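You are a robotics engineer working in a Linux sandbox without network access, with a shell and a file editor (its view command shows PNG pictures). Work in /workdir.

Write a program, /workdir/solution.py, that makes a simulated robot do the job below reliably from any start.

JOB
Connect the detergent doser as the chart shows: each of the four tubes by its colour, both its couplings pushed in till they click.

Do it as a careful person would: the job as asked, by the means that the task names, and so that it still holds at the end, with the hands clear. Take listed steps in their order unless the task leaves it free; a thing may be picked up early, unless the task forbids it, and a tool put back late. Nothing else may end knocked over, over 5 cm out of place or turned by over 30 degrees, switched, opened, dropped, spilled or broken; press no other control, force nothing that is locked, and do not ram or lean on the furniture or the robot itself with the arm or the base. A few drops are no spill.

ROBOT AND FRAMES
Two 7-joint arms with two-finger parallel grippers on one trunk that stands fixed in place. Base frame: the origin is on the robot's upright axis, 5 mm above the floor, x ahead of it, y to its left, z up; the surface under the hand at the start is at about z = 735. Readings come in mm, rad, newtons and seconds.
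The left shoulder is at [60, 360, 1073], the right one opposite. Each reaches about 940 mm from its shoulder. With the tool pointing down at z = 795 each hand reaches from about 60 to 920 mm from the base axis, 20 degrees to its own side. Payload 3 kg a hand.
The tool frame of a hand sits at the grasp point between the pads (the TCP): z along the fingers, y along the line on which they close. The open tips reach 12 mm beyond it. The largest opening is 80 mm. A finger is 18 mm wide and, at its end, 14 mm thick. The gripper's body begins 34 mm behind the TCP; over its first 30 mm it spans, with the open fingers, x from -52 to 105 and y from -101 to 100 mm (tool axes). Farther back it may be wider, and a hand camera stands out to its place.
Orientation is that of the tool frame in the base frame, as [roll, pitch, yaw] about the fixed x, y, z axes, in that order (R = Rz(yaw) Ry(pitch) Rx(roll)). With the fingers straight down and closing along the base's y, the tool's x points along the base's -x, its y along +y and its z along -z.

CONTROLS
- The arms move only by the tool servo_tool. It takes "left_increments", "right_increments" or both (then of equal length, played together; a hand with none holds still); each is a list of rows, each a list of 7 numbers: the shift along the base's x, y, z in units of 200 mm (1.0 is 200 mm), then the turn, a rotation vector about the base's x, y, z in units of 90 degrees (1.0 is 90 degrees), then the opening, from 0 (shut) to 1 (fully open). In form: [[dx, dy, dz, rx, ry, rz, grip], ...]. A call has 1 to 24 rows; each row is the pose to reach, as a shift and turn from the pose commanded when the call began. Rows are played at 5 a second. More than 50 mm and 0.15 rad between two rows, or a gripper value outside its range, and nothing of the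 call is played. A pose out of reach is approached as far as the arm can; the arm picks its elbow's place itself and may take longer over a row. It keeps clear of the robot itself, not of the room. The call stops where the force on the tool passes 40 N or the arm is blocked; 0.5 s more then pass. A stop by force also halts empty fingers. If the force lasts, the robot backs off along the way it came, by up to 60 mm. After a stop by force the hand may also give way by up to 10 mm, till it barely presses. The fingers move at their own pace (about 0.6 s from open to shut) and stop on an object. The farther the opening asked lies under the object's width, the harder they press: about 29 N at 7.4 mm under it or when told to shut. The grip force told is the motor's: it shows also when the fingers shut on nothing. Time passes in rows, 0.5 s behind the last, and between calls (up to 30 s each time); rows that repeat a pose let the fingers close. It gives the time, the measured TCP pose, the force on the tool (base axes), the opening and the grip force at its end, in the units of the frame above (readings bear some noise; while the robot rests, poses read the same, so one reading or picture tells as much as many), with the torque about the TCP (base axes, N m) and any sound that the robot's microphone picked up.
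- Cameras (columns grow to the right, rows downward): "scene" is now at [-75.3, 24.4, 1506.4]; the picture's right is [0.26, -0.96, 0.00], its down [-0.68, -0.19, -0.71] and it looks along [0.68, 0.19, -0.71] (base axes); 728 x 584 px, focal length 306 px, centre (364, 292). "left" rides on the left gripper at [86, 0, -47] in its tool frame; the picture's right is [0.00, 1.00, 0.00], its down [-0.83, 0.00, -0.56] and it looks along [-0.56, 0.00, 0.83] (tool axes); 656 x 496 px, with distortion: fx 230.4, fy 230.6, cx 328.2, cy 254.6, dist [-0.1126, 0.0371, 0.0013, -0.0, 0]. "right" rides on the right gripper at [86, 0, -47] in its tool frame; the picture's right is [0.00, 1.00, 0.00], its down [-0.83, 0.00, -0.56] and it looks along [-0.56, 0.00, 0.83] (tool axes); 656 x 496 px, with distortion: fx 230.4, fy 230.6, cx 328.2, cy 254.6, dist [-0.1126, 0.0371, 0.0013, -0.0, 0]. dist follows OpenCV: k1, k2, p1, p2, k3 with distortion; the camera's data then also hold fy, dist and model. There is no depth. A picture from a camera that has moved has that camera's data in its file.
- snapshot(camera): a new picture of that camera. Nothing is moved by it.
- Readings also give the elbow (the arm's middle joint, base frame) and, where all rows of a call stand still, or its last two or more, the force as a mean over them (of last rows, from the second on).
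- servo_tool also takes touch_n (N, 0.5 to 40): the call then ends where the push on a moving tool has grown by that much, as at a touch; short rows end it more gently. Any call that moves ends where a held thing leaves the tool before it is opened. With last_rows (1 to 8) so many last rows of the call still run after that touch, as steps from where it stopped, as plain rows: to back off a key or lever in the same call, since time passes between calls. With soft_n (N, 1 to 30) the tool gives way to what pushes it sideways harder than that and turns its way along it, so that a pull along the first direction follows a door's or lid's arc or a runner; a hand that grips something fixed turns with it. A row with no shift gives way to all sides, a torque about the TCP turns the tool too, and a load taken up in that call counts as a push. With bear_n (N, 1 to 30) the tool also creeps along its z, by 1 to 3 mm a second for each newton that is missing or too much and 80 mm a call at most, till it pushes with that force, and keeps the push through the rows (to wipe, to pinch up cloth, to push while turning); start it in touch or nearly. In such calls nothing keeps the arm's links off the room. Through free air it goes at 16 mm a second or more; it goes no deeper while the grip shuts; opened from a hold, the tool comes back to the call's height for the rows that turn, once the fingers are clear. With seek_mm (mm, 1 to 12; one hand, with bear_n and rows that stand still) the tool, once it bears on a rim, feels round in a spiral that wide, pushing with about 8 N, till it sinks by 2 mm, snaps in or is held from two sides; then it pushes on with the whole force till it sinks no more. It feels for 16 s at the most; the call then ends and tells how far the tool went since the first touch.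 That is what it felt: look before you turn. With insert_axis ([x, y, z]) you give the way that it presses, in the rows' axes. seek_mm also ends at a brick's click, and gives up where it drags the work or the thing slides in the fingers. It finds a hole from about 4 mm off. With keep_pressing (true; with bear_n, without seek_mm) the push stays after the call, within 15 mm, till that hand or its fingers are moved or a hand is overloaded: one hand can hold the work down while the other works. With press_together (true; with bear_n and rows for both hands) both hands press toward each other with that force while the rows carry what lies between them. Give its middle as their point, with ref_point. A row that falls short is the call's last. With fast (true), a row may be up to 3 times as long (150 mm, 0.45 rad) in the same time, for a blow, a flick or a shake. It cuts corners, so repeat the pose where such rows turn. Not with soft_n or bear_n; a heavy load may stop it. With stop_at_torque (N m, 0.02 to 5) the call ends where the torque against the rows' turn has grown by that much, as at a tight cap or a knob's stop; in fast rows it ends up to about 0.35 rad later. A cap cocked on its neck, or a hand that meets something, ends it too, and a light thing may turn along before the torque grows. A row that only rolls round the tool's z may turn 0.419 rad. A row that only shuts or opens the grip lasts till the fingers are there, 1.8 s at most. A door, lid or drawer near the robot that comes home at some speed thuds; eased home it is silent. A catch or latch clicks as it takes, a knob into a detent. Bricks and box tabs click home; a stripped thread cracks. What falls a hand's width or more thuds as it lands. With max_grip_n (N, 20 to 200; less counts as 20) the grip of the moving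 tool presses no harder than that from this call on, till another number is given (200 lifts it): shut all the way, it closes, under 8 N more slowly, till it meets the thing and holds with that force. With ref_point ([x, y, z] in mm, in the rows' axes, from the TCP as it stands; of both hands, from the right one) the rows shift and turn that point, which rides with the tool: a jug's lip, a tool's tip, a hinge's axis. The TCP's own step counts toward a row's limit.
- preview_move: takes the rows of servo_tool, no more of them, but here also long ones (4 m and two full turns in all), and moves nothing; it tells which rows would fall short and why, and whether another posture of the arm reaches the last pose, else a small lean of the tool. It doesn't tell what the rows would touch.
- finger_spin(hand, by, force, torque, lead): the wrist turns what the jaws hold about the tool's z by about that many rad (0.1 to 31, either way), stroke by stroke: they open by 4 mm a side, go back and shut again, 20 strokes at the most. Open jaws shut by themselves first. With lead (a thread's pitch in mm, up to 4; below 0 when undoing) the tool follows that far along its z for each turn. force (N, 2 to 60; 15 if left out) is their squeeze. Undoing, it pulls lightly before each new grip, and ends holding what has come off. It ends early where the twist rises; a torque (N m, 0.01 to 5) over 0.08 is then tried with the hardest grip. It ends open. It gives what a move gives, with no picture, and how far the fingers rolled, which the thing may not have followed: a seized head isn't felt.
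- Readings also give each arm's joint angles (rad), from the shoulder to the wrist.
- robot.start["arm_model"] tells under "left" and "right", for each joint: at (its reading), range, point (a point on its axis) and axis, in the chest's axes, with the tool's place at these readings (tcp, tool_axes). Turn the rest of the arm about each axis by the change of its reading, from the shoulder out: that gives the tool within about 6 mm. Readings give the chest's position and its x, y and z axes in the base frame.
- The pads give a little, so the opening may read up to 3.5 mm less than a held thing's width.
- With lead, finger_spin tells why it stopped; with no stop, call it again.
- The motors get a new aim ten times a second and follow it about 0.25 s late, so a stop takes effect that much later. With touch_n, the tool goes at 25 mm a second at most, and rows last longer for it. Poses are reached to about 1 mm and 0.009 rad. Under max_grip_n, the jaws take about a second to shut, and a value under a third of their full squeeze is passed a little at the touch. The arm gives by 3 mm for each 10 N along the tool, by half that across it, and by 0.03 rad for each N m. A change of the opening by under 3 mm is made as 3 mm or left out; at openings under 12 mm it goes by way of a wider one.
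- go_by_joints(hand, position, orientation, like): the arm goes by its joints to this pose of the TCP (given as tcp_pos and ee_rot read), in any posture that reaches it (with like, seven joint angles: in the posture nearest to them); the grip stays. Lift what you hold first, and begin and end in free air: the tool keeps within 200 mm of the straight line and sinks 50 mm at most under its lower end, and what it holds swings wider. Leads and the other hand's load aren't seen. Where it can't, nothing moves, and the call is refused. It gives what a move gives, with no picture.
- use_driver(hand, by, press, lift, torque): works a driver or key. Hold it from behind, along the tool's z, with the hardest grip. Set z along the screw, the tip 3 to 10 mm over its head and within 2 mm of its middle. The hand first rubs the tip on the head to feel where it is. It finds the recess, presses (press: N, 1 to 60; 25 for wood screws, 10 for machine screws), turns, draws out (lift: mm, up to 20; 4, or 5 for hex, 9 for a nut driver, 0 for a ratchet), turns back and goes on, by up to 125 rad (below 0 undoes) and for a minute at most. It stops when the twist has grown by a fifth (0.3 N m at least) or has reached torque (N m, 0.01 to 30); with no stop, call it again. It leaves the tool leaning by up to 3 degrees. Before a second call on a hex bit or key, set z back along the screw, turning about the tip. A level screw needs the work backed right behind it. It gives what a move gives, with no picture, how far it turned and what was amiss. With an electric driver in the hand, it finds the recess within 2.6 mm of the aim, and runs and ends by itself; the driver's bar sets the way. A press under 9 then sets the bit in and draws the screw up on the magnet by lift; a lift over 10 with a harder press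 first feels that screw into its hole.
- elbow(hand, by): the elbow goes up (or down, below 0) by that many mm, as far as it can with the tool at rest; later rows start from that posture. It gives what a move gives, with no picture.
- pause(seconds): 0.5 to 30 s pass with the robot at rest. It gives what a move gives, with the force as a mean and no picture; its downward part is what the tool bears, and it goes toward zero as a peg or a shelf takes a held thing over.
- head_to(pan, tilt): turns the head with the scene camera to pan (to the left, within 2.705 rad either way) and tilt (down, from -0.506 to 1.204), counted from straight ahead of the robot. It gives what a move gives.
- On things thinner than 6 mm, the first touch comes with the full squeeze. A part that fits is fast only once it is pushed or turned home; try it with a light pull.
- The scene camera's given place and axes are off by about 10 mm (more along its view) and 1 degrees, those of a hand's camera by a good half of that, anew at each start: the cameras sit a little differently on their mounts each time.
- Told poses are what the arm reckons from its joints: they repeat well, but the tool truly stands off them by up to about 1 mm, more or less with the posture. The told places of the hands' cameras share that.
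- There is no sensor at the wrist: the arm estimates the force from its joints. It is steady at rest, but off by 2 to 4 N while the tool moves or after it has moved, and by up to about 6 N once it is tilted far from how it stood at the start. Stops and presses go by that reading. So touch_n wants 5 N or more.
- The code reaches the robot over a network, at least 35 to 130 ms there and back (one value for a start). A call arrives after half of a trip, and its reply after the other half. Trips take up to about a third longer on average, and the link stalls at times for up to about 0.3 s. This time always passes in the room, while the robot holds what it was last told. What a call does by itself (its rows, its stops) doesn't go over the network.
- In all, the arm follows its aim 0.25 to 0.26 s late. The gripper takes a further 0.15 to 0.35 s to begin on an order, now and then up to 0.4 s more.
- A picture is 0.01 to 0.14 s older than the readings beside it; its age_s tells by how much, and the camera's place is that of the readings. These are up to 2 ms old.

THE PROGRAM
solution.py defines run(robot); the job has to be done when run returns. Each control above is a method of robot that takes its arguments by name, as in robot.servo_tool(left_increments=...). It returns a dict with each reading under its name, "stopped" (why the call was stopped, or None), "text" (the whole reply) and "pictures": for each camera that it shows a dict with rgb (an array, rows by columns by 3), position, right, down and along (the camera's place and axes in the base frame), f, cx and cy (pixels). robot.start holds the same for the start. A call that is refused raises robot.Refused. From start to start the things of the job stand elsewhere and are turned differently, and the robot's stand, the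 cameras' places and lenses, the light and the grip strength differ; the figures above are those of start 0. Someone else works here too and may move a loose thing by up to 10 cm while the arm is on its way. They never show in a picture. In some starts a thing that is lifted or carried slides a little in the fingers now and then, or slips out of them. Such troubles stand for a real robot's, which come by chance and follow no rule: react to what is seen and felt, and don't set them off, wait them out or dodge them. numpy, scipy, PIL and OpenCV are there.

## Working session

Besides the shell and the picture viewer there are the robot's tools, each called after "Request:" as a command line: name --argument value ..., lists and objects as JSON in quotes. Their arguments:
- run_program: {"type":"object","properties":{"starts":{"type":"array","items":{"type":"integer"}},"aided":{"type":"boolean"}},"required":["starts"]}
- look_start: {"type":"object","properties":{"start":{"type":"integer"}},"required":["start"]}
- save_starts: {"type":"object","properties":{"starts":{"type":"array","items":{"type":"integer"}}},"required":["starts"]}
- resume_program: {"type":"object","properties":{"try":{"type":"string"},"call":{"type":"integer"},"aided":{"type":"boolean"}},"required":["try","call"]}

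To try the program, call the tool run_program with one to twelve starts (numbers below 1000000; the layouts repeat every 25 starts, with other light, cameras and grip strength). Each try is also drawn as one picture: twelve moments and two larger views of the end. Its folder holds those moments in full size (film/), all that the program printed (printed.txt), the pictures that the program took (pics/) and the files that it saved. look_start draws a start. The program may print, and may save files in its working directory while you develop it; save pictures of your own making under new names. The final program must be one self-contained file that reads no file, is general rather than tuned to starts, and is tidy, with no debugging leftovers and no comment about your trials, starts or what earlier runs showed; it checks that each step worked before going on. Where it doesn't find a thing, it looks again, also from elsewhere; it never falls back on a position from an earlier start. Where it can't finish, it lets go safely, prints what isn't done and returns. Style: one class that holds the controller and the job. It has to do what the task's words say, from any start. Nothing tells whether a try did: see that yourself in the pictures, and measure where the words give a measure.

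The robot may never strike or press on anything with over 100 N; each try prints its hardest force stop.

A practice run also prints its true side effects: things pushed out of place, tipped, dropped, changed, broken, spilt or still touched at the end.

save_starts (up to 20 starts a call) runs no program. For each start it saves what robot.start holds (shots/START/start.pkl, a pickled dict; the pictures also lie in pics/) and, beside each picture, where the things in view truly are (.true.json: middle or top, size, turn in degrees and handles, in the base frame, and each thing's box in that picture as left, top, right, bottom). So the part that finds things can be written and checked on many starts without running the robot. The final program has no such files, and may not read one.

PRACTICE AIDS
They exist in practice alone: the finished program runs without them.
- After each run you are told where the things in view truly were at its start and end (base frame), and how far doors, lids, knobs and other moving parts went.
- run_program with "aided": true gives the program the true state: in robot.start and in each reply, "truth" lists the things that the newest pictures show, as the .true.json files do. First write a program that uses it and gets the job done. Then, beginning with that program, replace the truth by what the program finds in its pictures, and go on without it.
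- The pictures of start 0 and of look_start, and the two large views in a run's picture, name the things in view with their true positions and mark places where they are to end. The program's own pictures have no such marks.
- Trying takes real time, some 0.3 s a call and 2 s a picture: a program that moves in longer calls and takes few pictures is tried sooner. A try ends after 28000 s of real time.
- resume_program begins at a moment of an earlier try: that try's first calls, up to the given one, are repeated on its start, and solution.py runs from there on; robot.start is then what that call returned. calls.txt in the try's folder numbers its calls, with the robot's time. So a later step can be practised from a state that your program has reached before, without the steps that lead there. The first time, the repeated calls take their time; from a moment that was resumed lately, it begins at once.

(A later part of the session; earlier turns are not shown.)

```bash
cd /workdir && cat solution.py | head -700
```

```text
"""Connects the four tubes of the detergent doser as its chart shows.

Lengths are in mm and poses are 4x4 matrices. Most of them are in the board frame: its origin is
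on the mat under the middle of the pump's front face, x points into the ports, y left and z up.
A coupling's frame sits in the middle of its coloured body, with x along its nose.
"""
import itertools

import cv2
import numpy as np
from scipy.optimize import least_squares
from scipy.spatial.transform import Rotation

HANDS = ("left", "right")
HUES = {"orange": 26, "green": 120, "blue": 217, "pink": 341}

# The doser.
PORT_NAMES = ("DETERGENT", "SOFTENER", "PUMP 1 IN", "PUMP 1 OUT", "PUMP 2 IN", "PUMP 2 OUT", "WASH", "RINSE")
DETERGENT, SOFTENER, IN_1, OUT_1, IN_2, OUT_2, WASH, RINSE = range(8)
PLUGGING_ORDER = (DETERGENT, IN_2, SOFTENER, IN_1, OUT_2, RINSE, OUT_1, WASH)
PORTS = np.array([[0, 265, 42], [0, 165, 42], [0, 67, 42], [0, 27, 42],
                  [0, -27, 42], [0, -67, 42], [25, -192, 42], [25, -248, 42]], float)
# Low and high corners of the canisters and their caps, pump, pump heads, inlet block, pipe and chart.
FIXTURES = np.array([[[0, 225, 0], [85, 305, 122]], [[20, 243, 0], [65, 287, 142]],
                     [[0, 125, 0], [85, 205, 122]], [[20, 143, 0], [65, 187, 142]],
                     [[0, -95, 0], [85, 95, 93]], [[16, -78, 0], [75, 78, 109]],
                     [[25, -282, 0], [85, -158, 78]], [[42, -301, 0], [68, -139, 55]],
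                     [[85, -325, 0], [260, 355, 55]], [[125, -325, 0], [260, 135, 130]],
                     [[165, -325, 0], [260, 135, 270]]], float)
BOARD_FRONT, BOARD_RIGHT, BOARD_LEFT, BOARD_THICKNESS = -239, -325, 355, 9
CHART_ROW, CHART_SLOPE = (185, 160), 30
NOMINAL_MAT_HEIGHT = 748

# A coupling.
BODY_HALF_LENGTH, BODY_HALF_WIDTH, BODY_DIAGONAL, NOSE_LENGTH, TAIL_LENGTH = 14, 8, 21, 13, 10
TUBE_RADIUS, TUBE_SPAN = 3, 415
PLUGGED_BOX = np.array([[-42, -8, -8], [0, 8, 8]])

# The hand.
FULL_OPENING, TIP_REACH, FINGER_HALF_WIDTH, FINGER_THICKNESS = 80, 12.2, 9, 14
CARRY_HEIGHT, HOVER_HEIGHT = 58, 95
# The narrow opening leaves no room for a tube between a pad and the coupling.
PICK_OPENING, RELEASE_OPENING, NARROW_OPENING = 30, 26, 21
# The pushes that are tried in turn until a coupling clicks: force, nose-down pitch and lift of the hand.
PUSHES = ((22, 0, 0), (28, 0, 0), (28, 0, 0), (28, -3, 0), (28, 3, 1), (28, -6, 0), (28, 6, 3),
          (28, -10, 0), (28, 6, 6), (30, 0, 0), (32, 0, 0))
RAISED_POSTURE, REACHING_POSTURE = (0.3, -0.1, 0, 2.3, 0, 0.9, 0), (0.4, 0.5, 0, 2.3, 0, 0.6, 0)


def pose(position=(0, 0, 0), yaw=0.0, pitch=0.0, roll=0.0):
    """A pose from a position and angles in degrees."""
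    result = np.eye(4)
    result[:3, :3] = Rotation.from_euler("xyz", [roll, pitch, yaw], degrees=True).as_matrix()
    result[:3, 3] = position
    return result


def tool_pose(position, yaw=0.0, tilt=0.0, roll=0.0):
    """A TCP pose with the fingers down, tipped by tilt toward the heading yaw."""
    return pose(position, yaw, roll=roll) @ pose(pitch=180 - tilt)


def transform(frame, points):
    return np.asarray(points, float) @ frame[:3, :3].T + frame[:3, 3]


def heading(frame):
    return float(np.degrees(np.arctan2(frame[1, 0], frame[0, 0])))


def wrap(degrees):
    return (degrees + 180) % 360 - 180


def ramp(value, low, high):
    return np.clip((value - low) / (high - low), 0, 1)


def offset(start, goal):
    """The shift and the rotation vector that lead from one pose to another."""
    return goal[:3, 3] - start[:3, 3], Rotation.from_matrix(goal[:3, :3] @ start[:3, :3].T).as_rotvec()


def subdivide(poses, step, turn):
    """The poses after the first, filled in so that none is over step mm or turn rad from the last."""
    result = []
    for start, goal in zip(poses, poses[1:]):
        shift, spin = offset(start, goal)
        count = int(np.ceil(max(np.linalg.norm(shift) / step, np.linalg.norm(spin) / turn, 1)))
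        for share in np.arange(1, count + 1) / count:
            between = pose(start[:3, 3] + share * shift)
            between[:3, :3] = Rotation.from_rotvec(share * spin).as_matrix() @ start[:3, :3]
            result.append(between)
    return result


def lattice(*axes):
    return np.stack(np.meshgrid(*axes, indexing="ij"), -1).astype(float)


class DoserJob:
    """Holds the arms' controller, the vision and the steps of the job.

    A step that did not work raises RuntimeError; its caller frees the hands and tries again.
    """

    def __init__(self, robot):
        self.robot = robot
        self.state = robot.start
        self.chest = pose(robot.start["chest position"])
        self.random = np.random.default_rng(0)
        self.opening = {hand: FULL_OPENING for hand in HANDS}
        self.parked = {hand: False for hand in HANDS}
        self.aim = {hand: self.measured(hand) for hand in HANDS}  # the commanded TCP, in the base frame
        self.board = {hand: np.eye(4) for hand in HANDS}  # the board in the base frame, as each arm finds it
        self.mount = {hand: np.eye(4) for hand in HANDS}  # each camera's offset from its told pose
        self.balance = {hand: np.ones(3) for hand in HANDS}  # each camera's white balance
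        self.held = {hand: None for hand in HANDS}  # the TCP in the frame of the held coupling
        self.chart = None  # the colour of each port
        self.entered = set()  # ports that a coupling has been fed into
        self.plugged = set()  # ports whose coupling has clicked
        self.clutter = []  # where the last search saw the other tubes
        self.sounds = ""  # what was heard since a coupling came to its port
        self.fumbles = 0  # failed grasps in a row
        self.regrasps = 0  # times in a row that a coupling was laid down to be grasped anew
        self.collisions = 0  # swings that were stopped

    # ------------------------------------------------------------------ arm model

    def joints(self, hand):
        return np.array(self.state[f"{hand}_joint angles"], float)

    def measured(self, hand):
        roll, pitch, yaw = np.degrees(self.state[f"{hand}_ee_rot"])
        return pose(self.state[f"{hand}_tcp_pos"], yaw, pitch, roll)

    def tcp(self, hand):
        return np.linalg.inv(self.board[hand]) @ self.measured(hand)

    def forward(self, hand, postures):
        """TCP poses, joint points and joint axes of a batch of postures."""
        model = self.robot.start["arm_model"][hand]
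        frame = np.tile(np.linalg.inv(self.board[hand]) @ self.chest, (len(postures), 1, 1))
        link = np.tile(np.eye(4), (len(postures), 1, 1))
        points, axes = [], []
        for point, axis, angle in zip(model["point"], model["axis"], (postures - model["at"]).T):
            axis = np.array(axis) / np.linalg.norm(axis)
            points.append(frame[:, :3, :3] @ point + frame[:, :3, 3])
            axes.append(frame[:, :3, :3] @ axis)
            cross, angle = np.cross(np.eye(3), axis), angle[:, None, None]
            link[:, :3, :3] = np.eye(3) + np.sin(angle) * cross + (1 - np.cos(angle)) * (cross @ cross)
            link[:, :3, 3] = point - link[:, :3, :3] @ point
            frame = frame @ link
        tool = np.eye(4)
        tool[:3, :3], tool[:3, 3] = np.transpose(model["tool_axes"]), model["tcp"]
        return frame @ tool, np.stack(points, 1), np.stack(axes, 1)

    def joint_step(self, hand, postures, goal):
        """The least joint motion toward a pose, which is how the arm follows rows, and the miss."""
        tools, points, axes = self.forward(hand, postures)
        spin = Rotation.from_matrix(goal[:3, :3] @ tools[:, :3, :3].transpose(0, 2, 1)).as_rotvec()
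        error = np.hstack([(goal[:3, 3] - tools[:, :3, 3]) / 1000, spin])
        columns = np.concatenate([np.cross(axes, tools[:, None, :3, 3] - points) / 1000, axes], 2)
        square = columns.transpose(0, 2, 1) @ columns + 2e-5 * np.eye(6)
        return (columns @ np.linalg.solve(square, error[..., None]))[..., 0], np.abs(error).max(1)

    @staticmethod
    def hand_spheres(opening):
        """The gripper with its fingers, front block and camera as rows of x, y, z, radius."""
        edges = [side * (opening / 2 + out) for side in (-1, 1) for out in (0, FINGER_THICKNESS)]
        parts = [lattice([-FINGER_HALF_WIDTH, FINGER_HALF_WIDTH], edges, [TIP_REACH, -15], [0]),
                 lattice([-11, 11], np.linspace(-90, 90, 9), [-45, -68, -90], [11]),
                 lattice([-52, -29], [-18, 0, 18], [-48, -66, -84], [0]),
                 lattice([88], [-8, 8], [-69], [17]),
                 lattice([0], [0], [-140, -190, -240], [52])]
        return np.vstack([part.reshape(-1, 4) for part in parts])

    def arm_spheres(self, hand, postures):
        """Centres and radii of spheres round the links from the elbow to the wrist."""
        _, points, axes = self.forward(hand, postures)
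        upper, elbow, wrist = points[:, 2], points[:, 3], points[:, 4]
        mirror = -1 if hand == "left" else 1
        along, bulge = mirror * axes[:, 4], mirror * axes[:, 5]
        centres = [upper, elbow + 55 * axes[:, 3], elbow - 55 * axes[:, 3], wrist - 270 * along,
                   wrist - 180 * along + 30 * bulge, wrist - 90 * along + 70 * bulge, wrist + 80 * bulge, wrist]
        return np.stack(centres, 1), np.array([60, 62, 62, 62, 60, 45, 52, 60])

    def whole_arm_spheres(self, hand, postures):
        centres, radii = self.arm_spheres(hand, postures)
        tools = self.forward(hand, postures)[0]
        lumps = np.array([[0, -60, -50], [0, 60, -50], [60, 0, -60], [0, 0, -40], [0, 0, -140], [0, 0, -235]])
        lumps = lumps @ tools[:, :3, :3].transpose(0, 2, 1) + tools[:, None, :3, 3]
        return np.concatenate([centres, lumps], 1), np.r_[radii, [58] * 6]

    def room_clearance(self, hand, centres, radii):
        """How far spheres stay from the doser, its plugged couplings and wherever a wall may stand on the left."""
        boxes = np.concatenate([FIXTURES, PORTS[sorted(self.plugged), None] + PLUGGED_BOX])
        beyond = np.maximum(boxes[:, 0] - centres[..., None, :], centres[..., None, :] - boxes[:, 1])
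        fixtures = (np.linalg.norm(np.maximum(beyond, 0), axis=-1) + np.minimum(beyond.max(-1), 0)).min(-1)
        shoulder = self.robot.start["arm_model"]["left"]["point"][0]
        free = transform(np.linalg.inv(self.board[hand]) @ self.chest, np.add(shoulder, [0, 140, 0]))
        corner = BOARD_FRONT if free[1] < BOARD_LEFT else 300
        wall = np.interp(centres[..., 0], [free[0], corner], [free[1], BOARD_LEFT]) - centres[..., 1]
        return (np.minimum(fixtures, wall) - radii).min(-1)

    def hand_clearance(self, hand, poses, opening):
        spheres = self.hand_spheres(opening)
        centres = np.array([transform(tool, spheres[:, :3]) for tool in poses])
        return self.room_clearance(hand, centres, spheres[:, 3]).min()

    def arm_clearance(self, hand, postures, alone=False):
        """How far each posture stays from the room, the bench and, unless alone, the other arm."""
        centres, radii = self.arm_spheres(hand, postures)
        room = np.minimum(self.room_clearance(hand, centres, radii), (centres[..., 2] - radii).min(1) - 20)
        if alone:
            return room
        other = self.other(hand)
        centres, radii = self.whole_arm_spheres(hand, postures)
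        theirs, their_radii = self.whole_arm_spheres(other, self.joints(other)[None])
        apart = np.linalg.norm(centres[:, :, None] - theirs[0], axis=-1) - radii[:, None] - their_radii
        return np.minimum(room, apart.min((1, 2)) - 15)

    @staticmethod
    def other(hand):
        return HANDS[1 - HANDS.index(hand)]

    # ------------------------------------------------------------------ planning

    def ease(self, hand, postures, path, alone=False):
        """For each posture at the head of a path, how easily the arm follows it; under 0 it cannot."""
        low, high = np.transpose(self.robot.start["arm_model"][hand]["range"])
        slack = np.full((4, len(postures)), 1.0)
        for goal in [path[0]] + subdivide(path, 25, 0.1):
            before = postures
            for _ in range(3):
                step, miss = self.joint_step(hand, postures, goal)
                postures = postures + np.clip(step, -0.5, 0.5)
            slack = np.minimum(slack, [(np.minimum(postures - low, high - postures).min(1) - 0.02) / 0.3,
                                       (self.arm_clearance(hand, postures, alone) - 5) / 50,
                                       (0.45 - np.abs(postures - before).max(1)) / 0.3,
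                                       np.where(miss < 0.003, (postures[:, 3] - 0.65) / 0.4, -1)])
        worst = slack.min(0)
        return np.where(worst > 0, (worst + slack.mean(0)) / 2, worst)

    def leeway(self, hand, postures):
        """The room to spare in a swing: round the arm, round the hand and above the tubes."""
        spheres = self.hand_spheres(self.opening[hand])
        centres = np.array([transform(tool, spheres[:, :3]) for tool in self.forward(hand, postures)[0]])
        return np.array([self.arm_clearance(hand, postures) - 10,
                         self.room_clearance(hand, centres, spheres[:, 3]) - 25,
                         (centres[..., 2] - spheres[:, 3]).min(1) - 70])

    def postures_for(self, hand, path, alone=False):
        """The postures at the head of a path from which the arm can follow it, and their ease."""
        low, high = np.transpose(self.robot.start["arm_model"][hand]["range"])
        swivel, wrist = self.random.uniform(-1, 1, (2, 90, 1))
        postures = np.vstack([self.joints(hand), np.array(REACHING_POSTURE) + swivel * [1.6, 0, -1.5, 0, 0, 0, 0]
                              + wrist * [0, 0, 0, 0, 2, 0, -2]])
        for _ in range(50):
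            step, miss = self.joint_step(hand, postures, path[0])
            step /= np.maximum(1, np.abs(step).max(1, keepdims=True) / 0.3)
            postures = np.clip(postures + step, low + 0.03, high - 0.03)
        postures = postures[miss < 1e-3]
        ease = self.ease(hand, postures, path, alone) if len(postures) else np.zeros(0)
        return postures[ease > 0], ease[ease > 0]

    def easier_hand(self, path, opening):
        """The hand that follows a path more easily and its ease; (None, 0) if neither can."""
        if self.hand_clearance("left", [path[0]] + subdivide(path, 15, 0.15), opening) < 2:
            return None, 0
        ease = {hand: self.postures_for(hand, path, alone=True)[1].max(initial=0) for hand in HANDS}
        hand = max(HANDS, key=lambda name: ease[name] * (1 if self.parked[name] else 1.15))
        return (hand if ease[hand] else None), ease[hand]

    def way_between(self, hand, start, goal, depth=2):
        """Postures that lead from one to another, bent upward where the straight way is not free."""
        leeway = self.leeway(hand, np.linspace(start, goal, 16))
        needed = np.minimum(leeway[:, [0, -1]].min(1, keepdims=True), 1)
        if np.all(leeway >= needed - 1):
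< truncated lines 280-442 >
... != colour)

    # ------------------------------------------------------------------ the board, its ports and its chart

    def find_mat(self, views):
        """The board's rough pose in the base frame, from the dark mat on the light bench, or None."""
        cell, best = 5, (0.45, None)
        darkness = []
        for view in views:
            grey = cv2.medianBlur(view["rgb"].mean(2).astype(np.uint8), 5)
            darkness.append(np.where(grey < 0.58 * np.median(grey), 1.0, -1.0))
        xs, ys = np.arange(BOARD_FRONT - 30, -10, cell), np.arange(BOARD_RIGHT - 30, BOARD_LEFT + 30, cell)
        inside = np.outer(xs > BOARD_FRONT + 5, (ys > BOARD_RIGHT + 5) & (ys < BOARD_LEFT - 5))
        template = np.where(inside, 0.5 / inside.sum(), -0.5 / (~inside).sum()).astype(np.float32)
        grid = lattice(np.arange(200, 1100, cell), np.arange(-800, 900, cell), [0])
        for yaw in range(-30, 31):
            turned = pose((0, 0, NOMINAL_MAT_HEIGHT), yaw)
            votes = [self.sample(view, dark, transform(turned, grid), view["told"])
                     for view, dark in zip(views, darkness)]
            top = np.sum(votes, 0) / np.maximum(np.abs(votes).sum(0), 1)
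            _, score, _, (column, row) = cv2.minMaxLoc(cv2.matchTemplate(top, template, cv2.TM_CCORR))
            if score > best[0]:
                best = score, turned @ pose(grid[row, column, 0] - [xs[0], ys[0], 0])
        return best[1]

    def locate_board(self):
        """Finds the board in the first pictures or, failing that, by turning the head."""
        board = self.find_mat([self.as_view(*item) for item in self.robot.start["pictures"].items()])
        for pan in (0.2, -0.3, 0.7):
            if board is None:
                self.state = self.robot.head_to(pan=pan, tilt=0.8)
                board = self.find_mat([self.look("scene")])
        if board is None:
            raise RuntimeError("the doser's board is not in sight")
        self.board = {hand: board for hand in HANDS}

    def ring_match(self, view, x, ys, zs):
        """How much an upright plane looks like a port's ring at evenly spaced ys and zs."""
        cell = ys[1] - ys[0]
        rim = np.arange(1, round(13 / cell) + 1) * cell
        padded = [np.r_[axis[0] - rim[::-1], axis, axis[-1] + rim] for axis in (ys, zs, [0])]
        image = self.sample(view, view["rgb"].max(2), lattice([x], padded[0], padded[1]))
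        radius = np.hypot(*np.meshgrid(padded[2], padded[2]))
        ring = np.interp(radius, [4, 5, 5.9, 6.9, 9.7, 11.1], [0.1, 0.6, 0.6, 0.25, 0.25, 1])
        return cv2.matchTemplate(image, ring.astype(np.float32), cv2.TM_CCOEFF_NORMED)

    def search_ports(self, view):
        """Where the row of ports fits one picture best, near where it is believed to be."""
        ys, zs = np.arange(-400.0, 400), np.arange(-60.0, 140)
        match = cv2.GaussianBlur(np.maximum(self.ring_match(view, 0, ys, zs), 0) ** 2, (0, 0), 1.5)
        eye = self.camera(view)[:3, 3]
        shifts = lattice(np.arange(-42, 43, 3), np.arange(-42, 43, 2), np.arange(-26, 27, 2)).reshape(-1, 1, 3)
        best = (-1, None)
        for yaw in np.arange(-4, 4.1, 1):
            ports = transform(pose(yaw=yaw), PORTS) + shifts
            hits = eye + (ports - eye) * (eye[0] / (eye[0] - ports[..., :1]))
            rows = np.clip(np.rint(hits[..., 1] - ys[0]), 0, len(ys) - 1).astype(int)
            columns = np.clip(np.rint(hits[..., 2] - zs[0]), 0, len(zs) - 1).astype(int)
            scores = match[rows, columns].sum(1)
            if scores.max() > best[0]:
                best = scores.max(), ports[scores.argmax()]
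        return best[1]

    def find_ring(self, view, near):
        """The pixel at the middle of the port's ring that shows close to a point, or None."""
        pixel = self.project(view, near)
        if np.any(pixel < 25) or np.any(pixel > np.array(view["rgb"].shape[1::-1]) - 25):
            return None
        span = np.arange(-5, 5.1, 0.2)
        _, score, _, (column, row) = cv2.minMaxLoc(self.ring_match(view, near[0], near[1] + span, near[2] + span))
        return self.project(view, near + [0, span[row], span[column]]) if score > 0.72 else None

    def adjust(self, hand, sightings):
        """Fits the camera's seat on the hand and the board's pose to (view, port, pixel) sightings."""
        def unpack(values):
            return pose(values[:3], *values[3:6]), self.board[hand] @ pose(values[6:9], values[9])

        def misses(values):
            mount, board = unpack(values)
            inverse = np.linalg.inv(board)
            return np.concatenate([self.project(view, PORTS[port], inverse @ view["told"] @ mount) - pixel
                                   for view, port, pixel in sightings] + [values[:3] / 15, values[3:6]])

        fit = least_squares(misses, np.zeros(10), loss="soft_l1", x_scale="jac")
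        self.mount[hand], self.board[hand] = unpack(fit.x)
        return np.median(np.linalg.norm(fit.fun[:-6].reshape(-1, 2), axis=1))

    def calibrate(self, hand):
        """Looks at the ports from several sides until the camera and the board agree. Returns the views."""
        middle = 80 if hand == "left" else -130
        stands = [(-200, 0, 220, 0, 10, 0), (-110, 50, 150, -35, 10, 0), (-60, 0, 105, 0, 20, -20),
                  (-90, 0, 90, 0, -5, 0), (-60, 20, 105, 0, 30, 20), (-110, -50, 140, 40, 15, 0),
                  (-130, -40, 220, 0, 35, 0), (-140, 40, 130, -15, 20, 10), (-140, -60, 130, 15, 10, -10)]
        views, sightings = [], []
        for x, y, z, yaw, tilt, roll in stands:
            if not self.take_turn(hand, [tool_pose((x, middle + y, z), yaw, tilt, roll)]):
                continue
            view = self.look(hand)
            found = [(view, port, self.find_ring(view, near)) for port, near in enumerate(self.search_ports(view))]
            found = [sighting for sighting in found if sighting[2] is not None]
            if len(found) < 4:
                continue
            views.append(view)
            sightings += found
            miss = self.adjust(hand, sightings)
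            if len(views) >= 7 and miss < 1:
                break
        if len(views) < 4 or miss > 1.5:
            raise RuntimeError(f"the {hand} camera does not find the ports")
        mat = np.mean([self.mat_colour(view) for view in views], 0)
        self.balance[hand] = mat.mean() / mat
        return views

    def read_chart(self, views):
        """The colour of each port: the chart draws one coloured plug for each, in the ports' order."""
        slope = np.radians(CHART_SLOPE)
        ys, ups = np.arange(125, -305, -1.0), np.arange(-24, 25, 2.0)
        grid = np.array([[(CHART_ROW[0] + up * np.sin(slope), y, CHART_ROW[1] + up * np.cos(slope))
                          for y in ys] for up in ups])
        readings = []
        for view in views:
            strips = {colour: self.sample(view, self.masks(view)[colour], grid) > 0.5 for colour in HUES}
            for row in range(len(ups)):
                marks = []
                for colour, strip in strips.items():
                    edges = np.flatnonzero(np.diff(np.r_[0, strip[row], 0])).reshape(-1, 2)
                    marks += [(first, colour) for first, last in edges if 7 <= last - first <= 22]
                reading = tuple(colour for _, colour in sorted(marks))
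                if sorted(reading) == sorted(2 * list(HUES)):
                    readings.append(reading)
        return max(readings, key=readings.count) if readings else None

    # ------------------------------------------------------------------ couplings

    @staticmethod
    def coupling_parts():
        """Outline points of a coupling's convex parts: nose, body, tail and the first bit of tube."""
        turns = np.arange(12) * np.pi / 6

        def rings(*sections):
            return np.array([(x, radius * np.cos(a), radius * np.sin(a)) for x, radius in sections for a in turns])

        half = np.array([BODY_HALF_LENGTH, BODY_HALF_WIDTH, BODY_HALF_WIDTH])
        insets = [(0, 2.5, 2.5), (2.5, 0, 2.5), (2.5, 2.5, 0), (0.7, 0.7, 2.5), (0.7, 2.5, 0.7), (2.5, 0.7, 0.7)]
        body = np.vstack([lattice(*[(-1, 1)] * 3).reshape(-1, 3) * (half - inset) for inset in insets])
        tip, end = half[0] + NOSE_LENGTH, -half[0] - TAIL_LENGTH
        return [rings((half[0], 4.2), (tip - 2, 4.2), (tip, 3)), body, rings((-half[0], 5.5), (end, 3.7)),
                rings((end, TUBE_RADIUS), (end - 10, TUBE_RADIUS))]

    def fit_coupling(self, view, colour, place, guesses, steps):
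        """Lays a coupling's outline over a picture. place(values) is its pose, searched from the best
        of the guesses. Returns the score, the values and the matching shares of its coloured and white parts."""
        parts, zoom = self.coupling_parts(), 3
        points, splits = np.vstack(parts), np.cumsum([len(part) for part in parts])[:-1]
        camera = self.camera(view)
        around = self.project(view, np.vstack([transform(place(guess), points) for guess in guesses]))
        size = np.array(view["rgb"].shape[1::-1])
        low = np.clip(around.min(0) - 25, 0, size - 2).astype(int)
        high = np.clip(around.max(0) + 25, low + 2, size).astype(int)
        coloured, white = (cv2.resize(self.masks(view)[name][low[1]:high[1], low[0]:high[0]], None, fx=zoom, fy=zoom)
                           for name in (colour, "white"))

        def draw(values):
            frame = place(values)
            pixels = (self.project(view, transform(frame, points), camera) - low + 0.5) * zoom - 0.5
            outlines = np.split(np.rint(16 * pixels).astype(np.int32), splits)
            eye = transform(np.linalg.inv(frame), camera[:3, 3])[0]
            labels = np.zeros(white.shape, np.uint8)
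            distances = np.abs([np.clip(eye, part[:, 0].min(), part[:, 0].max()) - eye for part in parts])
            for index in np.argsort(-distances):
                cv2.fillConvexPoly(labels, cv2.convexHull(outlines[index]), int(1 + index % 2), shift=4)
            regions = [cv2.compare(labels, label, cv2.CMP_EQ) for label in (2, 1)]
            return (np.array([cv2.mean(mask, region)[0] for mask, region in zip((coloured, white), regions)]),
                    np.array([cv2.countNonZero(region) for region in regions]))

        def score(values):
            shares, areas = draw(values)
            return (shares - [0.5, 0.4]) @ areas

        values = np.array(max(guesses, key=score), float)
        best = score(values)
        moves = [np.array(move) * steps for move in itertools.product((0, -1, 1), repeat=len(steps))
                 if 1 <= np.count_nonzero(move) <= 2]
        for scale in (1, 0.5, 0.25, 0.12):
            for _ in range(8):
                scores = [score(values + scale * move) for move in moves]
                if max(scores) <= best:
                    break
                values, best = values + scale * moves[int(np.argmax(scores))], max(scores)
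        return best, values, draw(values)[0]

    @staticmethod
    def floor(x, y):
        return 0 if x > BOARD_FRONT and BOARD_RIGHT < y < BOARD_LEFT else -BOARD_THICKNESS

    def lying(self, values):
        """The pose of a coupling that lies at x, y and yaw on the mat or on the bench beside it."""
        x, y, yaw = values
        return pose((x, y, self.floor(x, y) + BODY_HALF_WIDTH), yaw)

    def loose_couplings(self, view, colour):
        """Poses of the couplings of one colour that lie in a picture."""
        xs, ys = np.arange(-420.0, 85), np.arange(-720.0, 420)
        grid = np.squeeze(lattice(xs, ys, [BODY_HALF_WIDTH]))
        top = self.sample(view, self.masks(view)[colour], grid) > 0.5
        eye = self.camera(view)[:3, 3]
        top &= np.linalg.norm(grid[..., :2] - eye[:2], axis=-1) < 1.2 * eye[2]
        for low, high in FIXTURES:
            top &= ~np.all((grid > low - 1) & (grid < high + [500, 1, 1]), -1)
        for port in self.entered:
            body = self.seat(port)[:3, 3]
            shown_at = eye + (body - eye) * (eye[2] - BODY_HALF_WIDTH) / (eye[2] - body[2])
            top &= np.linalg.norm(grid - shown_at, axis=-1) > 22
        top = cv2.morphologyEx(top.astype(np.uint8), cv2.MORPH_CLOSE, np.ones((7, 7), np.uint8))
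        thickness = cv2.distanceTransform(top, cv2.DIST_L2, 5)
        _, _, sizes, middles = cv2.connectedComponentsWithStats((thickness > 6.5).astype(np.uint8))
        found = []
        for size, (column, row) in zip(sizes[1:, cv2.CC_STAT_AREA], middles[1:]):
            if not 20 < size < 1500:
                continue
            guesses = [(xs[0] + row, ys[0] + column, yaw) for yaw in range(-180, 180, 10)]
            one_way = self.fit_coupling(view, colour, self.lying, guesses, (2, 2, 6))
            other_way = self.fit_coupling(view, colour, self.lying, [one_way[1] + (0, 0, 180)], (2, 2, 6))
            _, values, (body, white) = max(one_way, other_way, key=lambda fit: fit[0])
            if body > 0.65 and white > 0.35:
                found.append((body + white, self.lying(values)))
        return [frame for _, frame in sorted(found, key=lambda item: -item[0])[:2]]

    def tail_rise(self, view, colour, frame):
        """How far above its believed place a held coupling's back face shows, or None if it does not show."""
        cell, best = 0.25, (0.35, None)
        y, z = np.meshgrid(*[np.arange(-10, 10.1, cell)] * 2, indexing="ij")
        outline = np.hypot(*np.maximum(np.abs([y, z]) - (BODY_HALF_WIDTH - 2.5), 0)) < 2.5
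        template = (outline & (np.hypot(y, z) > 5.5)).astype(np.float32)[:, 6:-6]
        ys, zs = np.arange(-13, 13.1, cell), np.arange(-24.5, 18.6, cell)
        for ahead in range(-12, 13):
            grid = transform(frame, lattice([ahead - BODY_HALF_LENGTH], ys, zs))
            image = self.sample(view, self.masks(view)[colour], grid)
            _, score, _, (column, _) = cv2.minMaxLoc(cv2.matchTemplate(image, template, cv2.TM_CCOEFF_NORMED))
            if score > best[0]:
                best = score, zs[column + template.shape[1] // 2] if abs(ahead) <= 10 else None
        return best[1]

    def shows_coupling(self, view, port):
        """Whether a coupling of the port's colour sticks out of it, with its white tail behind."""
        def share(name, xs, z):
            grid = transform(self.seat(port), lattice(xs, [-2, 0, 2], [z]))
            return self.sample(view, self.masks(view)[name], grid).mean(1)

        return (share(self.chart[port], np.arange(-12, 4), BODY_HALF_WIDTH).mean() > 0.5
                and share("white", np.arange(-32, -17), 4).max() > 0.4)

    def survey(self, y, x=-95):
        """A picture from above a place in front of the doser, or None if no hand gets there."""
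        stand = [tool_pose((x, min(y, 190), 200), tilt=-10)]
        hand = self.easier_hand(stand, FULL_OPENING)[0]
        return self.look(hand) if hand and self.take_turn(hand, stand) else None

    def find(self, colour, side, near):
```

View /workdir/runs/020_start13/film.png

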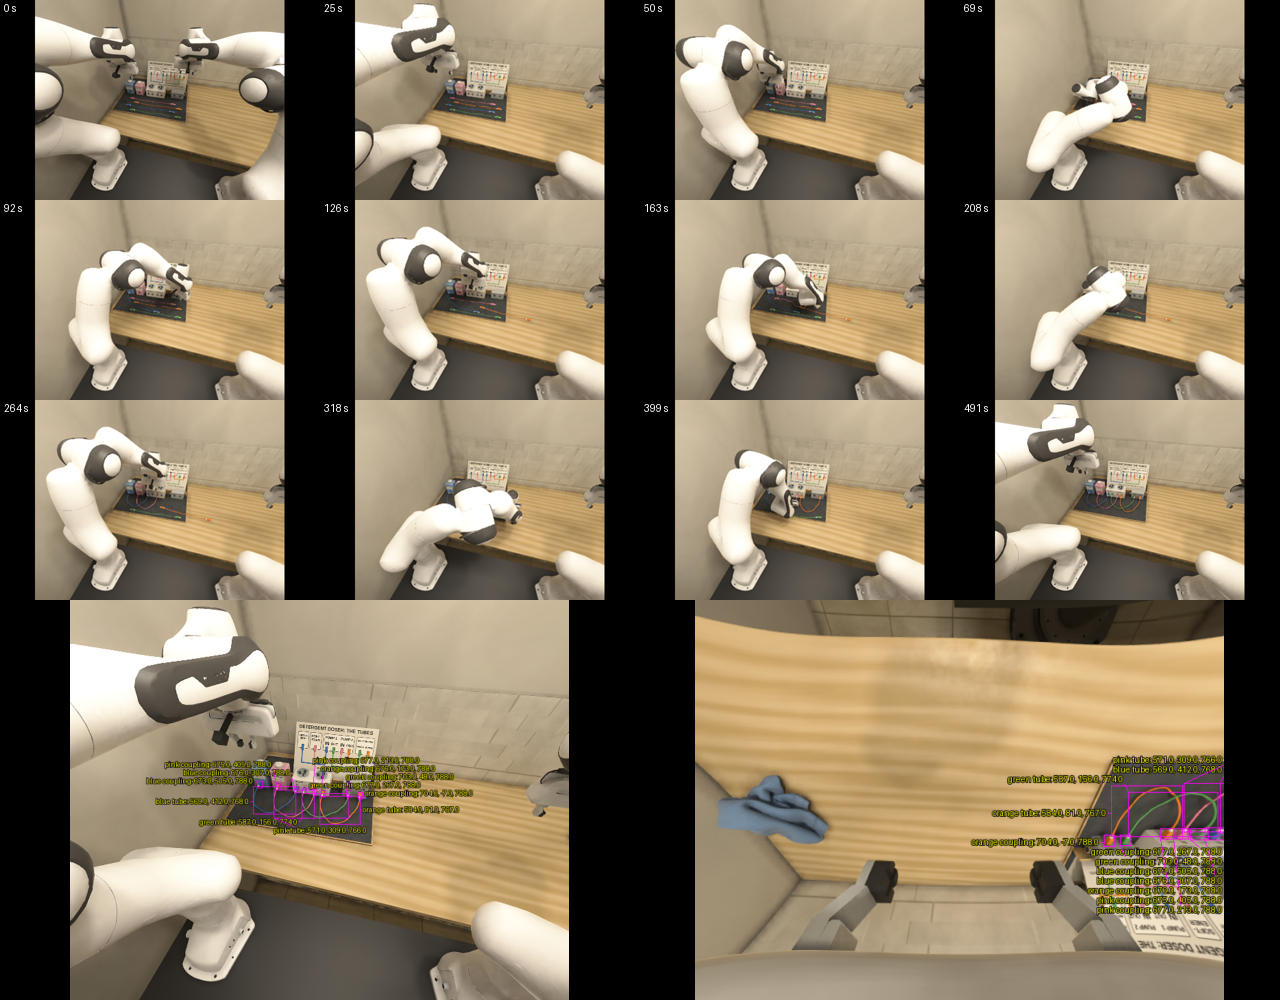

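```bash
cd /workdir && sed -n 700,1085p solution.py
```

```text
    def find(self, colour, side, near):
        """The loose coupling of a colour that lies farthest to one side (1 left, -1 right)."""
        loose = sum(self.chart[port] == colour and port not in self.plugged for port in range(len(PORTS)))
        row = sorted((170, -20, -220, -450), key=lambda y: abs(y - near))
        found, self.clutter = [], []
        for x, y in itertools.product((-95, -230, -30), row):
            view = self.survey(y, x)
            if view is None:
                continue
            self.clutter.append((view, self.other_tubes(view, colour)))
            for frame in self.loose_couplings(view, colour):
                if loose == 1 or side * frame[1, 0] > 0.5:
                    return frame
                if all(np.linalg.norm(frame[:3, 3] - known[:3, 3]) > 25 for known in found):
                    found.append(frame)
            if len(found) >= loose:
                break
        if not found:
            raise RuntimeError(f"no loose {colour} coupling is in sight")
        return max(found, key=lambda frame: side * frame[1, 3])

    def confirm(self, hand, colour, coupling):
        """Looks at a coupling from close by. Returns its pose and whether another tube lies next to it."""
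        view = self.look(hand)
        for frame in self.loose_couplings(view, colour):
            shift, spin = offset(coupling, frame)
            if np.linalg.norm(shift) < 12 and np.linalg.norm(spin) < 0.25:
                around = transform(frame, lattice(range(-20, 21), range(-17, 18), [2 * TUBE_RADIUS]))
                return frame, self.sample(view, self.other_tubes(view, colour), around).sum() > 20
        raise RuntimeError(f"the {colour} coupling is not where it was seen")

    # ------------------------------------------------------------------ handling couplings

    @staticmethod
    def tip_height(tilt):
        """The TCP's height at which tipped fingers just clear the ground."""
        return TIP_REACH * np.cos(np.radians(tilt)) + FINGER_HALF_WIDTH * abs(np.sin(np.radians(tilt))) + 1.9

    def grip_for(self, port):
        """The TCP in the coupling's frame. A tall canister leaves room for the hand only if that
        is tipped well back and holds the coupling near its tail."""
        tilt, back = (32, 7.5) if port in (DETERGENT, SOFTENER) else (24, 4.5)
        return tool_pose((-back, 0, self.tip_height(tilt) - BODY_HALF_WIDTH), tilt=tilt)

    @staticmethod
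    def approach(coupling, grip):
        """The TCP poses for a last look at a coupling, just above it and round it."""
        grasp = coupling @ grip
        hover = tool_pose((*grasp[:2, 3], HOVER_HEIGHT), heading(grasp) + 180, 5)
        return [hover, coupling @ pose((0, 0, 30)) @ grip, grasp]

    @staticmethod
    def retreat(tool):
        """The way off a coupling that has been let go: up along its sides, then back."""
        clear = pose([-3, 0, 28] - 28 * tool[2, 1] * tool[:3, 1]) @ tool
        x, y, z = clear[:3, 3]
        return [clear, pose((min(0, -75 - x), min(0, 220 - y), HOVER_HEIGHT + 20 - z)) @ clear]

    @staticmethod
    def lifted(coupling, height=CARRY_HEIGHT):
        return pose((*transform(coupling, (-10, 0, 0))[:2], height), heading(coupling))

    def in_hand(self, hand):
        """The pose of the coupling that a hand holds."""
        return self.tcp(hand) @ np.linalg.inv(self.held[hand])

    def rake_paths(self, coupling, behind):
        """Ways for shut fingers to hook a coupling, or its tube behind it, and draw it off the doser or the wall."""
        x, y, _ = transform(coupling, (-behind, 0, 0))
        front = FIXTURES[(FIXTURES[:, 0, 1] < y + 60) & (FIXTURES[:, 1, 1] > y - 60), 0, 0].min(initial=85)
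        off_doser = (-np.clip(coupling[0, 3] - front + 112, 20, 110), 0, 0), -20 * np.sign(heading(coupling))
        across = np.clip(wrap(2 * heading(coupling) + 180) / 2, -30, 30)
        strokes = [(across, *off_doser), (0, *off_doser)]
        if coupling[1, 3] > BOARD_LEFT - 120 and abs(coupling[0, 0]) > 0.7:
            strokes = [(yaw, (-15, -60, 0), 0) for yaw in (90, 65, 45)] + strokes
        for (yaw, stroke, turn), tilt in itertools.product(strokes, (10, 20, 30)):
            height = self.tip_height(tilt) + 0.5
            down = pose((x, y, 0), yaw) @ tool_pose((23, 0, height), tilt=tilt)
            end = pose(stroke) @ pose((x, y, 0), yaw + turn) @ tool_pose((18, 0, height), tilt=tilt)
            eased = pose(np.multiply(stroke, -6) / np.linalg.norm(stroke)) @ end
            yield [pose((-25, 0, 85)) @ down, pose((0, 0, 50)) @ down, down, end, eased, pose((0, 0, 85)) @ eased]

    def rake(self, colour, coupling):
        """Draws a coupling that cannot be grasped where it lies into the open."""
        for behind in (3, 34, 65):
            for path in self.rake_paths(coupling, behind):
                hand = self.easier_hand(path, 0)[0]
                if hand and self.take_turn(hand, path):
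                    self.set_fingers(hand, 0)
                    if not self.creep(hand, path[1:3], touch=9, step=4):
                        self.must_creep(hand, path[3:])
                        return
                    self.must_creep(hand, [path[1], path[0]])
                    break
        raise RuntimeError(f"the {colour} coupling is out of the fingers' reach")

    def pick(self, port, grip, route):
        """Grasps the coupling for a port with the hand that can carry it along route(coupling).
        Returns the hand and that route."""
        colour = self.chart[port]

        def whole_path(coupling):
            path = self.approach(coupling, grip) + [frame @ grip for frame in route(coupling)]
            return path + self.retreat(path[-1])

        for _ in range(3):
            coupling = self.find(colour, 1 if port == self.chart.index(colour) else -1, PORTS[port, 1])
            options = []
            for skew in (0, -8, 8, -16, 16):
                path = whole_path(coupling @ pose(yaw=skew))
                hand, ease = self.easier_hand(path, RELEASE_OPENING)
                if hand and self.hand_clearance(hand, path[:3], PICK_OPENING) > 2.5:
                    options.append((ease - abs(skew) / 60, hand, skew))
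                    if ease > 0.7:
                        break
            if options and self.fumbles < 3:
                break
            self.fumbles = 0
            self.rake(colour, coupling)
        else:
            raise RuntimeError(f"the {colour} coupling cannot be grasped")
        _, hand, skew = max(options)
        self.fumbles += 1
        if not self.take_turn(hand, whole_path(coupling @ pose(yaw=skew))):
            raise RuntimeError(f"there is no free way to the {colour} coupling")
        coupling, crowded = self.confirm(hand, colour, coupling)
        coupling = coupling @ pose(yaw=skew)
        if not self.straddle(hand, coupling, grip, NARROW_OPENING + abs(skew) / 2 if crowded else PICK_OPENING):
            slid = any(self.slide_up_to(hand, coupling, grip, along) for along in (-32, -60, 40))
            # The first slide shoves the neighbours aside and may move the coupling too: it takes a new look.
            if not slid or self.fumbles == 1:
                self.set_fingers(hand, PICK_OPENING + 12 * slid)
                raise RuntimeError(f"something lay against the {colour} coupling")
        self.grasp(hand, coupling, grip, crowded)
        self.fumbles = 0
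        return hand, route(coupling)

    def straddle(self, hand, coupling, grip, opening=PICK_OPENING):
        """Lowers the open fingers round a coupling. Returns whether they came down at least as far as onto a tube."""
        _, above, aim = self.approach(coupling, grip)
        self.must_creep(hand, [above], opening=opening)
        self.creep(hand, [aim], touch=9, step=3.5)
        return self.tcp(hand)[2, 3] - aim[2, 3] < 2 * TUBE_RADIUS

    def slide_up_to(self, hand, coupling, grip, along):
        """Brings the fingers down some way along a coupling's axis and slides them to its sides, if they can."""
        low = pose((0, 0, TUBE_RADIUS)) @ coupling
        landing = low @ pose((along, 0, 0))
        path = [self.tcp(hand), pose((0, 0, 20)) @ self.tcp(hand), *self.approach(landing, grip)[1:], low @ grip]
        if self.hand_clearance(hand, path, PICK_OPENING) < 2 or self.ease(hand, self.joints(hand)[None], path) <= 0:
            return False
        self.must_creep(hand, [path[1]])
        if not self.straddle(hand, landing, grip):
            return False
        raised = self.tcp(hand)[2, 3] + 1 - path[-1][2, 3]
        return not self.creep(hand, [pose((0, 0, raised)) @ tool for tool in path[-2:]], touch=9)

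    def grasp(self, hand, coupling, grip, crowded=False):
        """Shuts the fingers on the coupling between them. Where no tube can be caught along with it,
        a wider gap only means that it stands on an edge."""
        aim = coupling @ grip
        lift = self.tcp(hand)[2, 3] - aim[2, 3] + 0.5
        if lift > 1:
            self.move(hand, [pose((0, 0, lift)) @ aim])
        gap = self.set_fingers(hand, 0)
        if not 2 * BODY_HALF_WIDTH - 2.5 < gap <= (2 * BODY_HALF_WIDTH if crowded else BODY_DIAGONAL) + 1:
            self.set_fingers(hand, PICK_OPENING)
            raise RuntimeError(f"the fingers shut to {gap} mm, which is not a coupling's width")
        raised = max(gap / 2 - BODY_HALF_WIDTH, 0)
        self.held[hand] = pose((0, 0, self.tcp(hand)[2, 3] - aim[2, 3] - raised)) @ grip

    def carry(self, hand, frames):
        self.must_creep(hand, [frame @ self.held[hand] for frame in frames], rest=1)

    def let_go(self, hand):
        self.held[hand] = None
        self.set_fingers(hand, max(RELEASE_OPENING, self.opening[hand]))
        clear, away = self.retreat(self.tcp(hand))
        self.creep(hand, [clear])
        self.move(hand, [away], step=10)

    def lay_down(self, hand, x, y, yaw):
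        down = self.lying((x, y, yaw)) @ self.held[hand]
        self.creep(hand, [pose((0, 0, 22)) @ down, down], touch=9, step=5)
        self.let_go(hand)

    def free_spot(self, frame):
        """The place near a held coupling where the last search saw the least of the other tubes."""
        def cost(spot):
            grid = transform(pose((*spot, 0), heading(frame)), lattice(range(-36, 31, 2), range(-44, 45, 2), [6]))
            covered = max((self.sample(view, mask, grid).mean() for view, mask in self.clutter), default=0)
            return covered + np.linalg.norm(spot - frame[:2, 3]) / 1500

        xs = min(frame[0, 3], -65) - np.arange(0, 61, 10)
        ys = np.minimum(frame[1, 3] + np.arange(-40, 41, 10), BOARD_LEFT - 120)
        return min(lattice(xs, ys).reshape(-1, 2), key=cost)

    def free_hand(self, hand):
        """Lays down what a hand still holds and raises it clear of the tubes."""
        if self.held[hand] is not None and self.state[f"{hand}_finger_gap"] > 2 * BODY_HALF_WIDTH - 3:
            frame = self.in_hand(hand)
            self.creep(hand, [pose((min(0, -65 - frame[0, 3]), 0, 0)) @ self.tcp(hand)])
            self.lay_down(hand, *self.free_spot(frame), heading(frame))
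        elif self.held[hand] is not None or self.tcp(hand)[2, 3] < HOVER_HEIGHT - 10:
            self.let_go(hand)

    # ------------------------------------------------------------------ plugging in

    @staticmethod
    def seat(port, gap=0.0):
        """A coupling's pose gap mm short of home. Beside the wall or the pump it is rolled, to lean the hand away."""
        return pose(PORTS[port] - [BODY_HALF_LENGTH + gap, 0, 0], roll={DETERGENT: 22, WASH: 12}.get(port, 0))

    @staticmethod
    def nod(pitch, pivot):
        """Turns a coupling nose down about a point on its axis."""
        return pose((pivot, 0, 0), pitch=pitch) @ pose((-pivot, 0, 0))

    def gap(self, hand, port):
        """How far a held coupling is from home."""
        return self.seat(port)[0, 3] - self.in_hand(hand)[0, 3]

    def allow_for_tail(self, hand, rise):
        """A tail that shows too high was held up by its tube while the front edge lay on the mat.
        One that shows too low has sagged in the fingers, which raises the nose."""
        rise, pivot = (max(rise - 0.5, 0), BODY_HALF_LENGTH) if rise > -0.4 else (rise, 0)
        pitch = np.degrees(np.arctan2(rise, pivot + BODY_HALF_LENGTH))
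        lay = pose((-max(pitch, 0) / 3, 0, 0)) @ self.nod(pitch, pivot)
        self.held[hand] = np.linalg.inv(lay) @ self.held[hand]

    def pushing_pose(self, hand, port, gap, pitch=0):
        """The TCP for a coupling gap mm short of home and nose down by pitch, as far as the hand has room."""
        for allowed in range(pitch, pitch - 12, -1):
            tool = self.nod(allowed, BODY_HALF_LENGTH + NOSE_LENGTH / 2) @ self.held[hand]
            if allowed < -9 or self.hand_clearance(hand, [self.seat(port) @ tool], 2 * BODY_HALF_WIDTH) > -1.5:
                break
        return self.seat(port, gap) @ tool

    def enter(self, hand, port):
        """Feeds the nose into the port, feeling for the hole only if it meets the rim."""
        self.creep(hand, [self.pushing_pose(hand, port, gap) for gap in (NOSE_LENGTH + 4, 6)], touch=14, step=2.5)
        if self.gap(hand, port) > NOSE_LENGTH - 3:
            self.must_creep(hand, [self.pushing_pose(hand, port, self.gap(hand, port) + 3)])
            sank = self.move(hand, [], rest=2, bear_n=12, seek_mm=6, insert_axis=self.board[hand][:3, 0].tolist())
            nose = transform(self.in_hand(hand), (BODY_HALF_LENGTH + NOSE_LENGTH, 0, 0))
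            _, aside, above = transform(np.linalg.inv(self.seat(port)), nose)
            pitch = np.degrees(np.arctan2(above, 2 * BODY_HALF_LENGTH + NOSE_LENGTH))
            if not sank or self.gap(hand, port) > NOSE_LENGTH - 3:
                raise RuntimeError(f"the coupling's nose did not find {PORT_NAMES[port]}")
            self.held[hand] = pose((0, aside, 0)) @ self.nod(-pitch, -BODY_HALF_LENGTH) @ self.held[hand]

    def push_home(self, hand, port):
        """Pushes until the coupling clicks: straight at first, then rocking it in case it is cocked."""
        beyond = 2
        for force, pitch, lift in PUSHES:
            if "snap" in self.sounds:
                break
            beyond = min(beyond + np.clip((force - np.linalg.norm(self.state[f"{hand}_force"])) / 3, -2, 2.5), 14)
            tool = pose((0, 0, lift - 0.1 * beyond)) @ self.pushing_pose(hand, port, -beyond, pitch)
            if self.move(hand, [tool], step=2, turn=0.03, rest=1):
                break
        self.move(hand, [self.tcp(hand)])
        return "snap" in self.sounds

    def route_to(self, port, coupling):
        """The poses that lead a coupling from the mat to its port. One whose tube is not yet tied at
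        the far end and runs past the port is first drawn out, so that the tube stays clear of the ports."""
        up = self.lifted(coupling)
        x, y, _ = PORTS[port]
        pull = 80 if port == IN_2 and SOFTENER not in self.plugged and coupling[1, 0] < -0.7 else 0
        drawn = [pose((0, -pull, 0)) @ up] if pull else []
        turned = pose((min(x - 80, (up[0, 3] - 80) / 2), min(220, (up[1, 3] - pull + y) / 2), CARRY_HEIGHT))
        return [up, *drawn, turned, pose((0, 0, 12)) @ self.seat(port, 55), self.seat(port, NOSE_LENGTH + 12),
                self.seat(port)]

    def bring(self, port):
        """Brings the port's coupling into its mouth. Returns the hand that holds it."""
        colour = self.chart[port]
        hand, route = self.pick(port, self.grip_for(port), lambda coupling: self.route_to(port, coupling))
        grasped = self.tail_rise(self.look(hand), colour, self.in_hand(hand))
        self.carry(hand, route[:-1])
        rise = self.tail_rise(self.look(hand), colour, self.in_hand(hand))
        expected = grasped if grasped is not None and 0 < grasped < 5.5 else 0
        if self.regrasps < 2 and (rise is None or not expected - 2.3 < rise < 5.5):
            self.regrasps += 1
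            raise RuntimeError(f"the {colour} coupling sits askew in the fingers")
        self.regrasps = 0
        self.allow_for_tail(hand, np.clip(rise or 0, -3, 7))
        self.sounds = ""
        self.entered.add(port)
        self.enter(hand, port)
        return hand

    def retake(self, port):
        """Grasps a coupling that hangs in its port without having clicked and lifts its tail. Returns the hand."""
        coupling, grip = self.seat(port, 7), pose((0, 0, -4)) @ self.grip_for(port)
        path = self.retreat(coupling @ grip)[::-1] + [self.seat(port) @ grip]
        hand = self.easier_hand(path, RELEASE_OPENING)[0]
        if not (hand and self.take_turn(hand, path) and self.straddle(hand, coupling, grip)):
            raise RuntimeError(f"there is no free way to the coupling in {PORT_NAMES[port]}")
        self.sounds = ""
        self.grasp(hand, coupling, grip)
        rise = self.tail_rise(self.look(hand), self.chart[port], self.in_hand(hand))
        self.held[hand] = pose((0, 0, -0.8 * np.clip(rise or 0, -12, 0))) @ self.held[hand]
        self.creep(hand, [coupling @ self.held[hand]], step=2)
        return hand

    # ------------------------------------------------------------------ the job

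    def connect(self, port):
        """Plugs one port. A coupling that is in but has not clicked is left there and taken anew
        at the next try, since pulling it would drag its unit along."""
        view = self.survey(PORTS[port, 1]) if port in self.entered else None
        if view and not self.shows_coupling(view, port):
            self.entered.remove(port)
        hand = self.retake(port) if port in self.entered else self.bring(port)
        if self.push_home(hand, port):
            self.plugged.add(port)
        self.let_go(hand)
        if port not in self.plugged:
            raise RuntimeError(f"{PORT_NAMES[port]} did not click")

    def draw_aside(self, port):
        """Slides a port's tube along its length to the right, so that the others are not laid over it."""
        x, y = BOARD_FRONT + 70, PORTS[OUT_2, 1] - TUBE_SPAN - 40
        hand, route = self.pick(port, self.grip_for(port), lambda coupling: [
            self.lifted(coupling, 35), pose((x, y, 35), -90), self.lying((x, y + 12, -90))])
        self.carry(hand, route[:-1])
        self.lay_down(hand, x, y + 12, -90)

    def inspect(self):
        """Looks at the ports that clicked, from several sides if need be, and strikes off those that show empty."""
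        seen = set()
        for x, y in itertools.product((-95, -170), (-220, -20, 190)):
            near = [port for port in self.plugged - seen if abs(PORTS[port, 1] - y) < 250]
            view = self.survey(y, x) if near else None
            for port in near if view else ():
                if self.shows_coupling(view, port):
                    seen.add(port)
                elif self.find_ring(view, PORTS[port]) is not None:
                    self.plugged.remove(port)

    def get_bearings(self):
        """Finds the board, measures it with each hand's camera and reads the chart."""
        self.locate_board()
        views = self.calibrate("right")
        self.board["left"] = self.board["right"]
        views += self.calibrate("left")
        self.chart = self.read_chart(views)
        if self.chart is None:
            raise RuntimeError("the chart cannot be read")

    def attempt(self, step, *arguments, tries=3):
        """Runs a step until it works, freeing the hands before each new try. Once the arms have twice
        met something on a way that should be free, the room is not as measured and they only park."""
        for _ in range(tries):
            if self.collisions >= 2 and step != self.park:
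                break
            try:
                for hand in HANDS:
                    self.free_hand(hand)
                step(*arguments)
                return True
            except (RuntimeError, ValueError, self.robot.Refused) as trouble:
                print(f"Setback: {trouble}")
        return False

    def run(self):
        if self.attempt(self.get_bearings):
            self.attempt(self.connect, DETERGENT, tries=8)
            self.attempt(self.draw_aside, RINSE)
            for _ in range(3):
                for port in PLUGGING_ORDER:
                    if port not in self.plugged:
                        self.attempt(self.connect, port, tries=6)
                self.attempt(self.inspect)
                if len(self.plugged) == len(PORTS):
                    break
        for hand in HANDS:
            self.attempt(self.park, hand)
        missing = [name for port, name in enumerate(PORT_NAMES) if port not in self.plugged]
        print(f"Not connected: {', '.join(missing)}." if missing else "All eight couplings have clicked in.")


def run(robot):
    DoserJob(robot).run()
```

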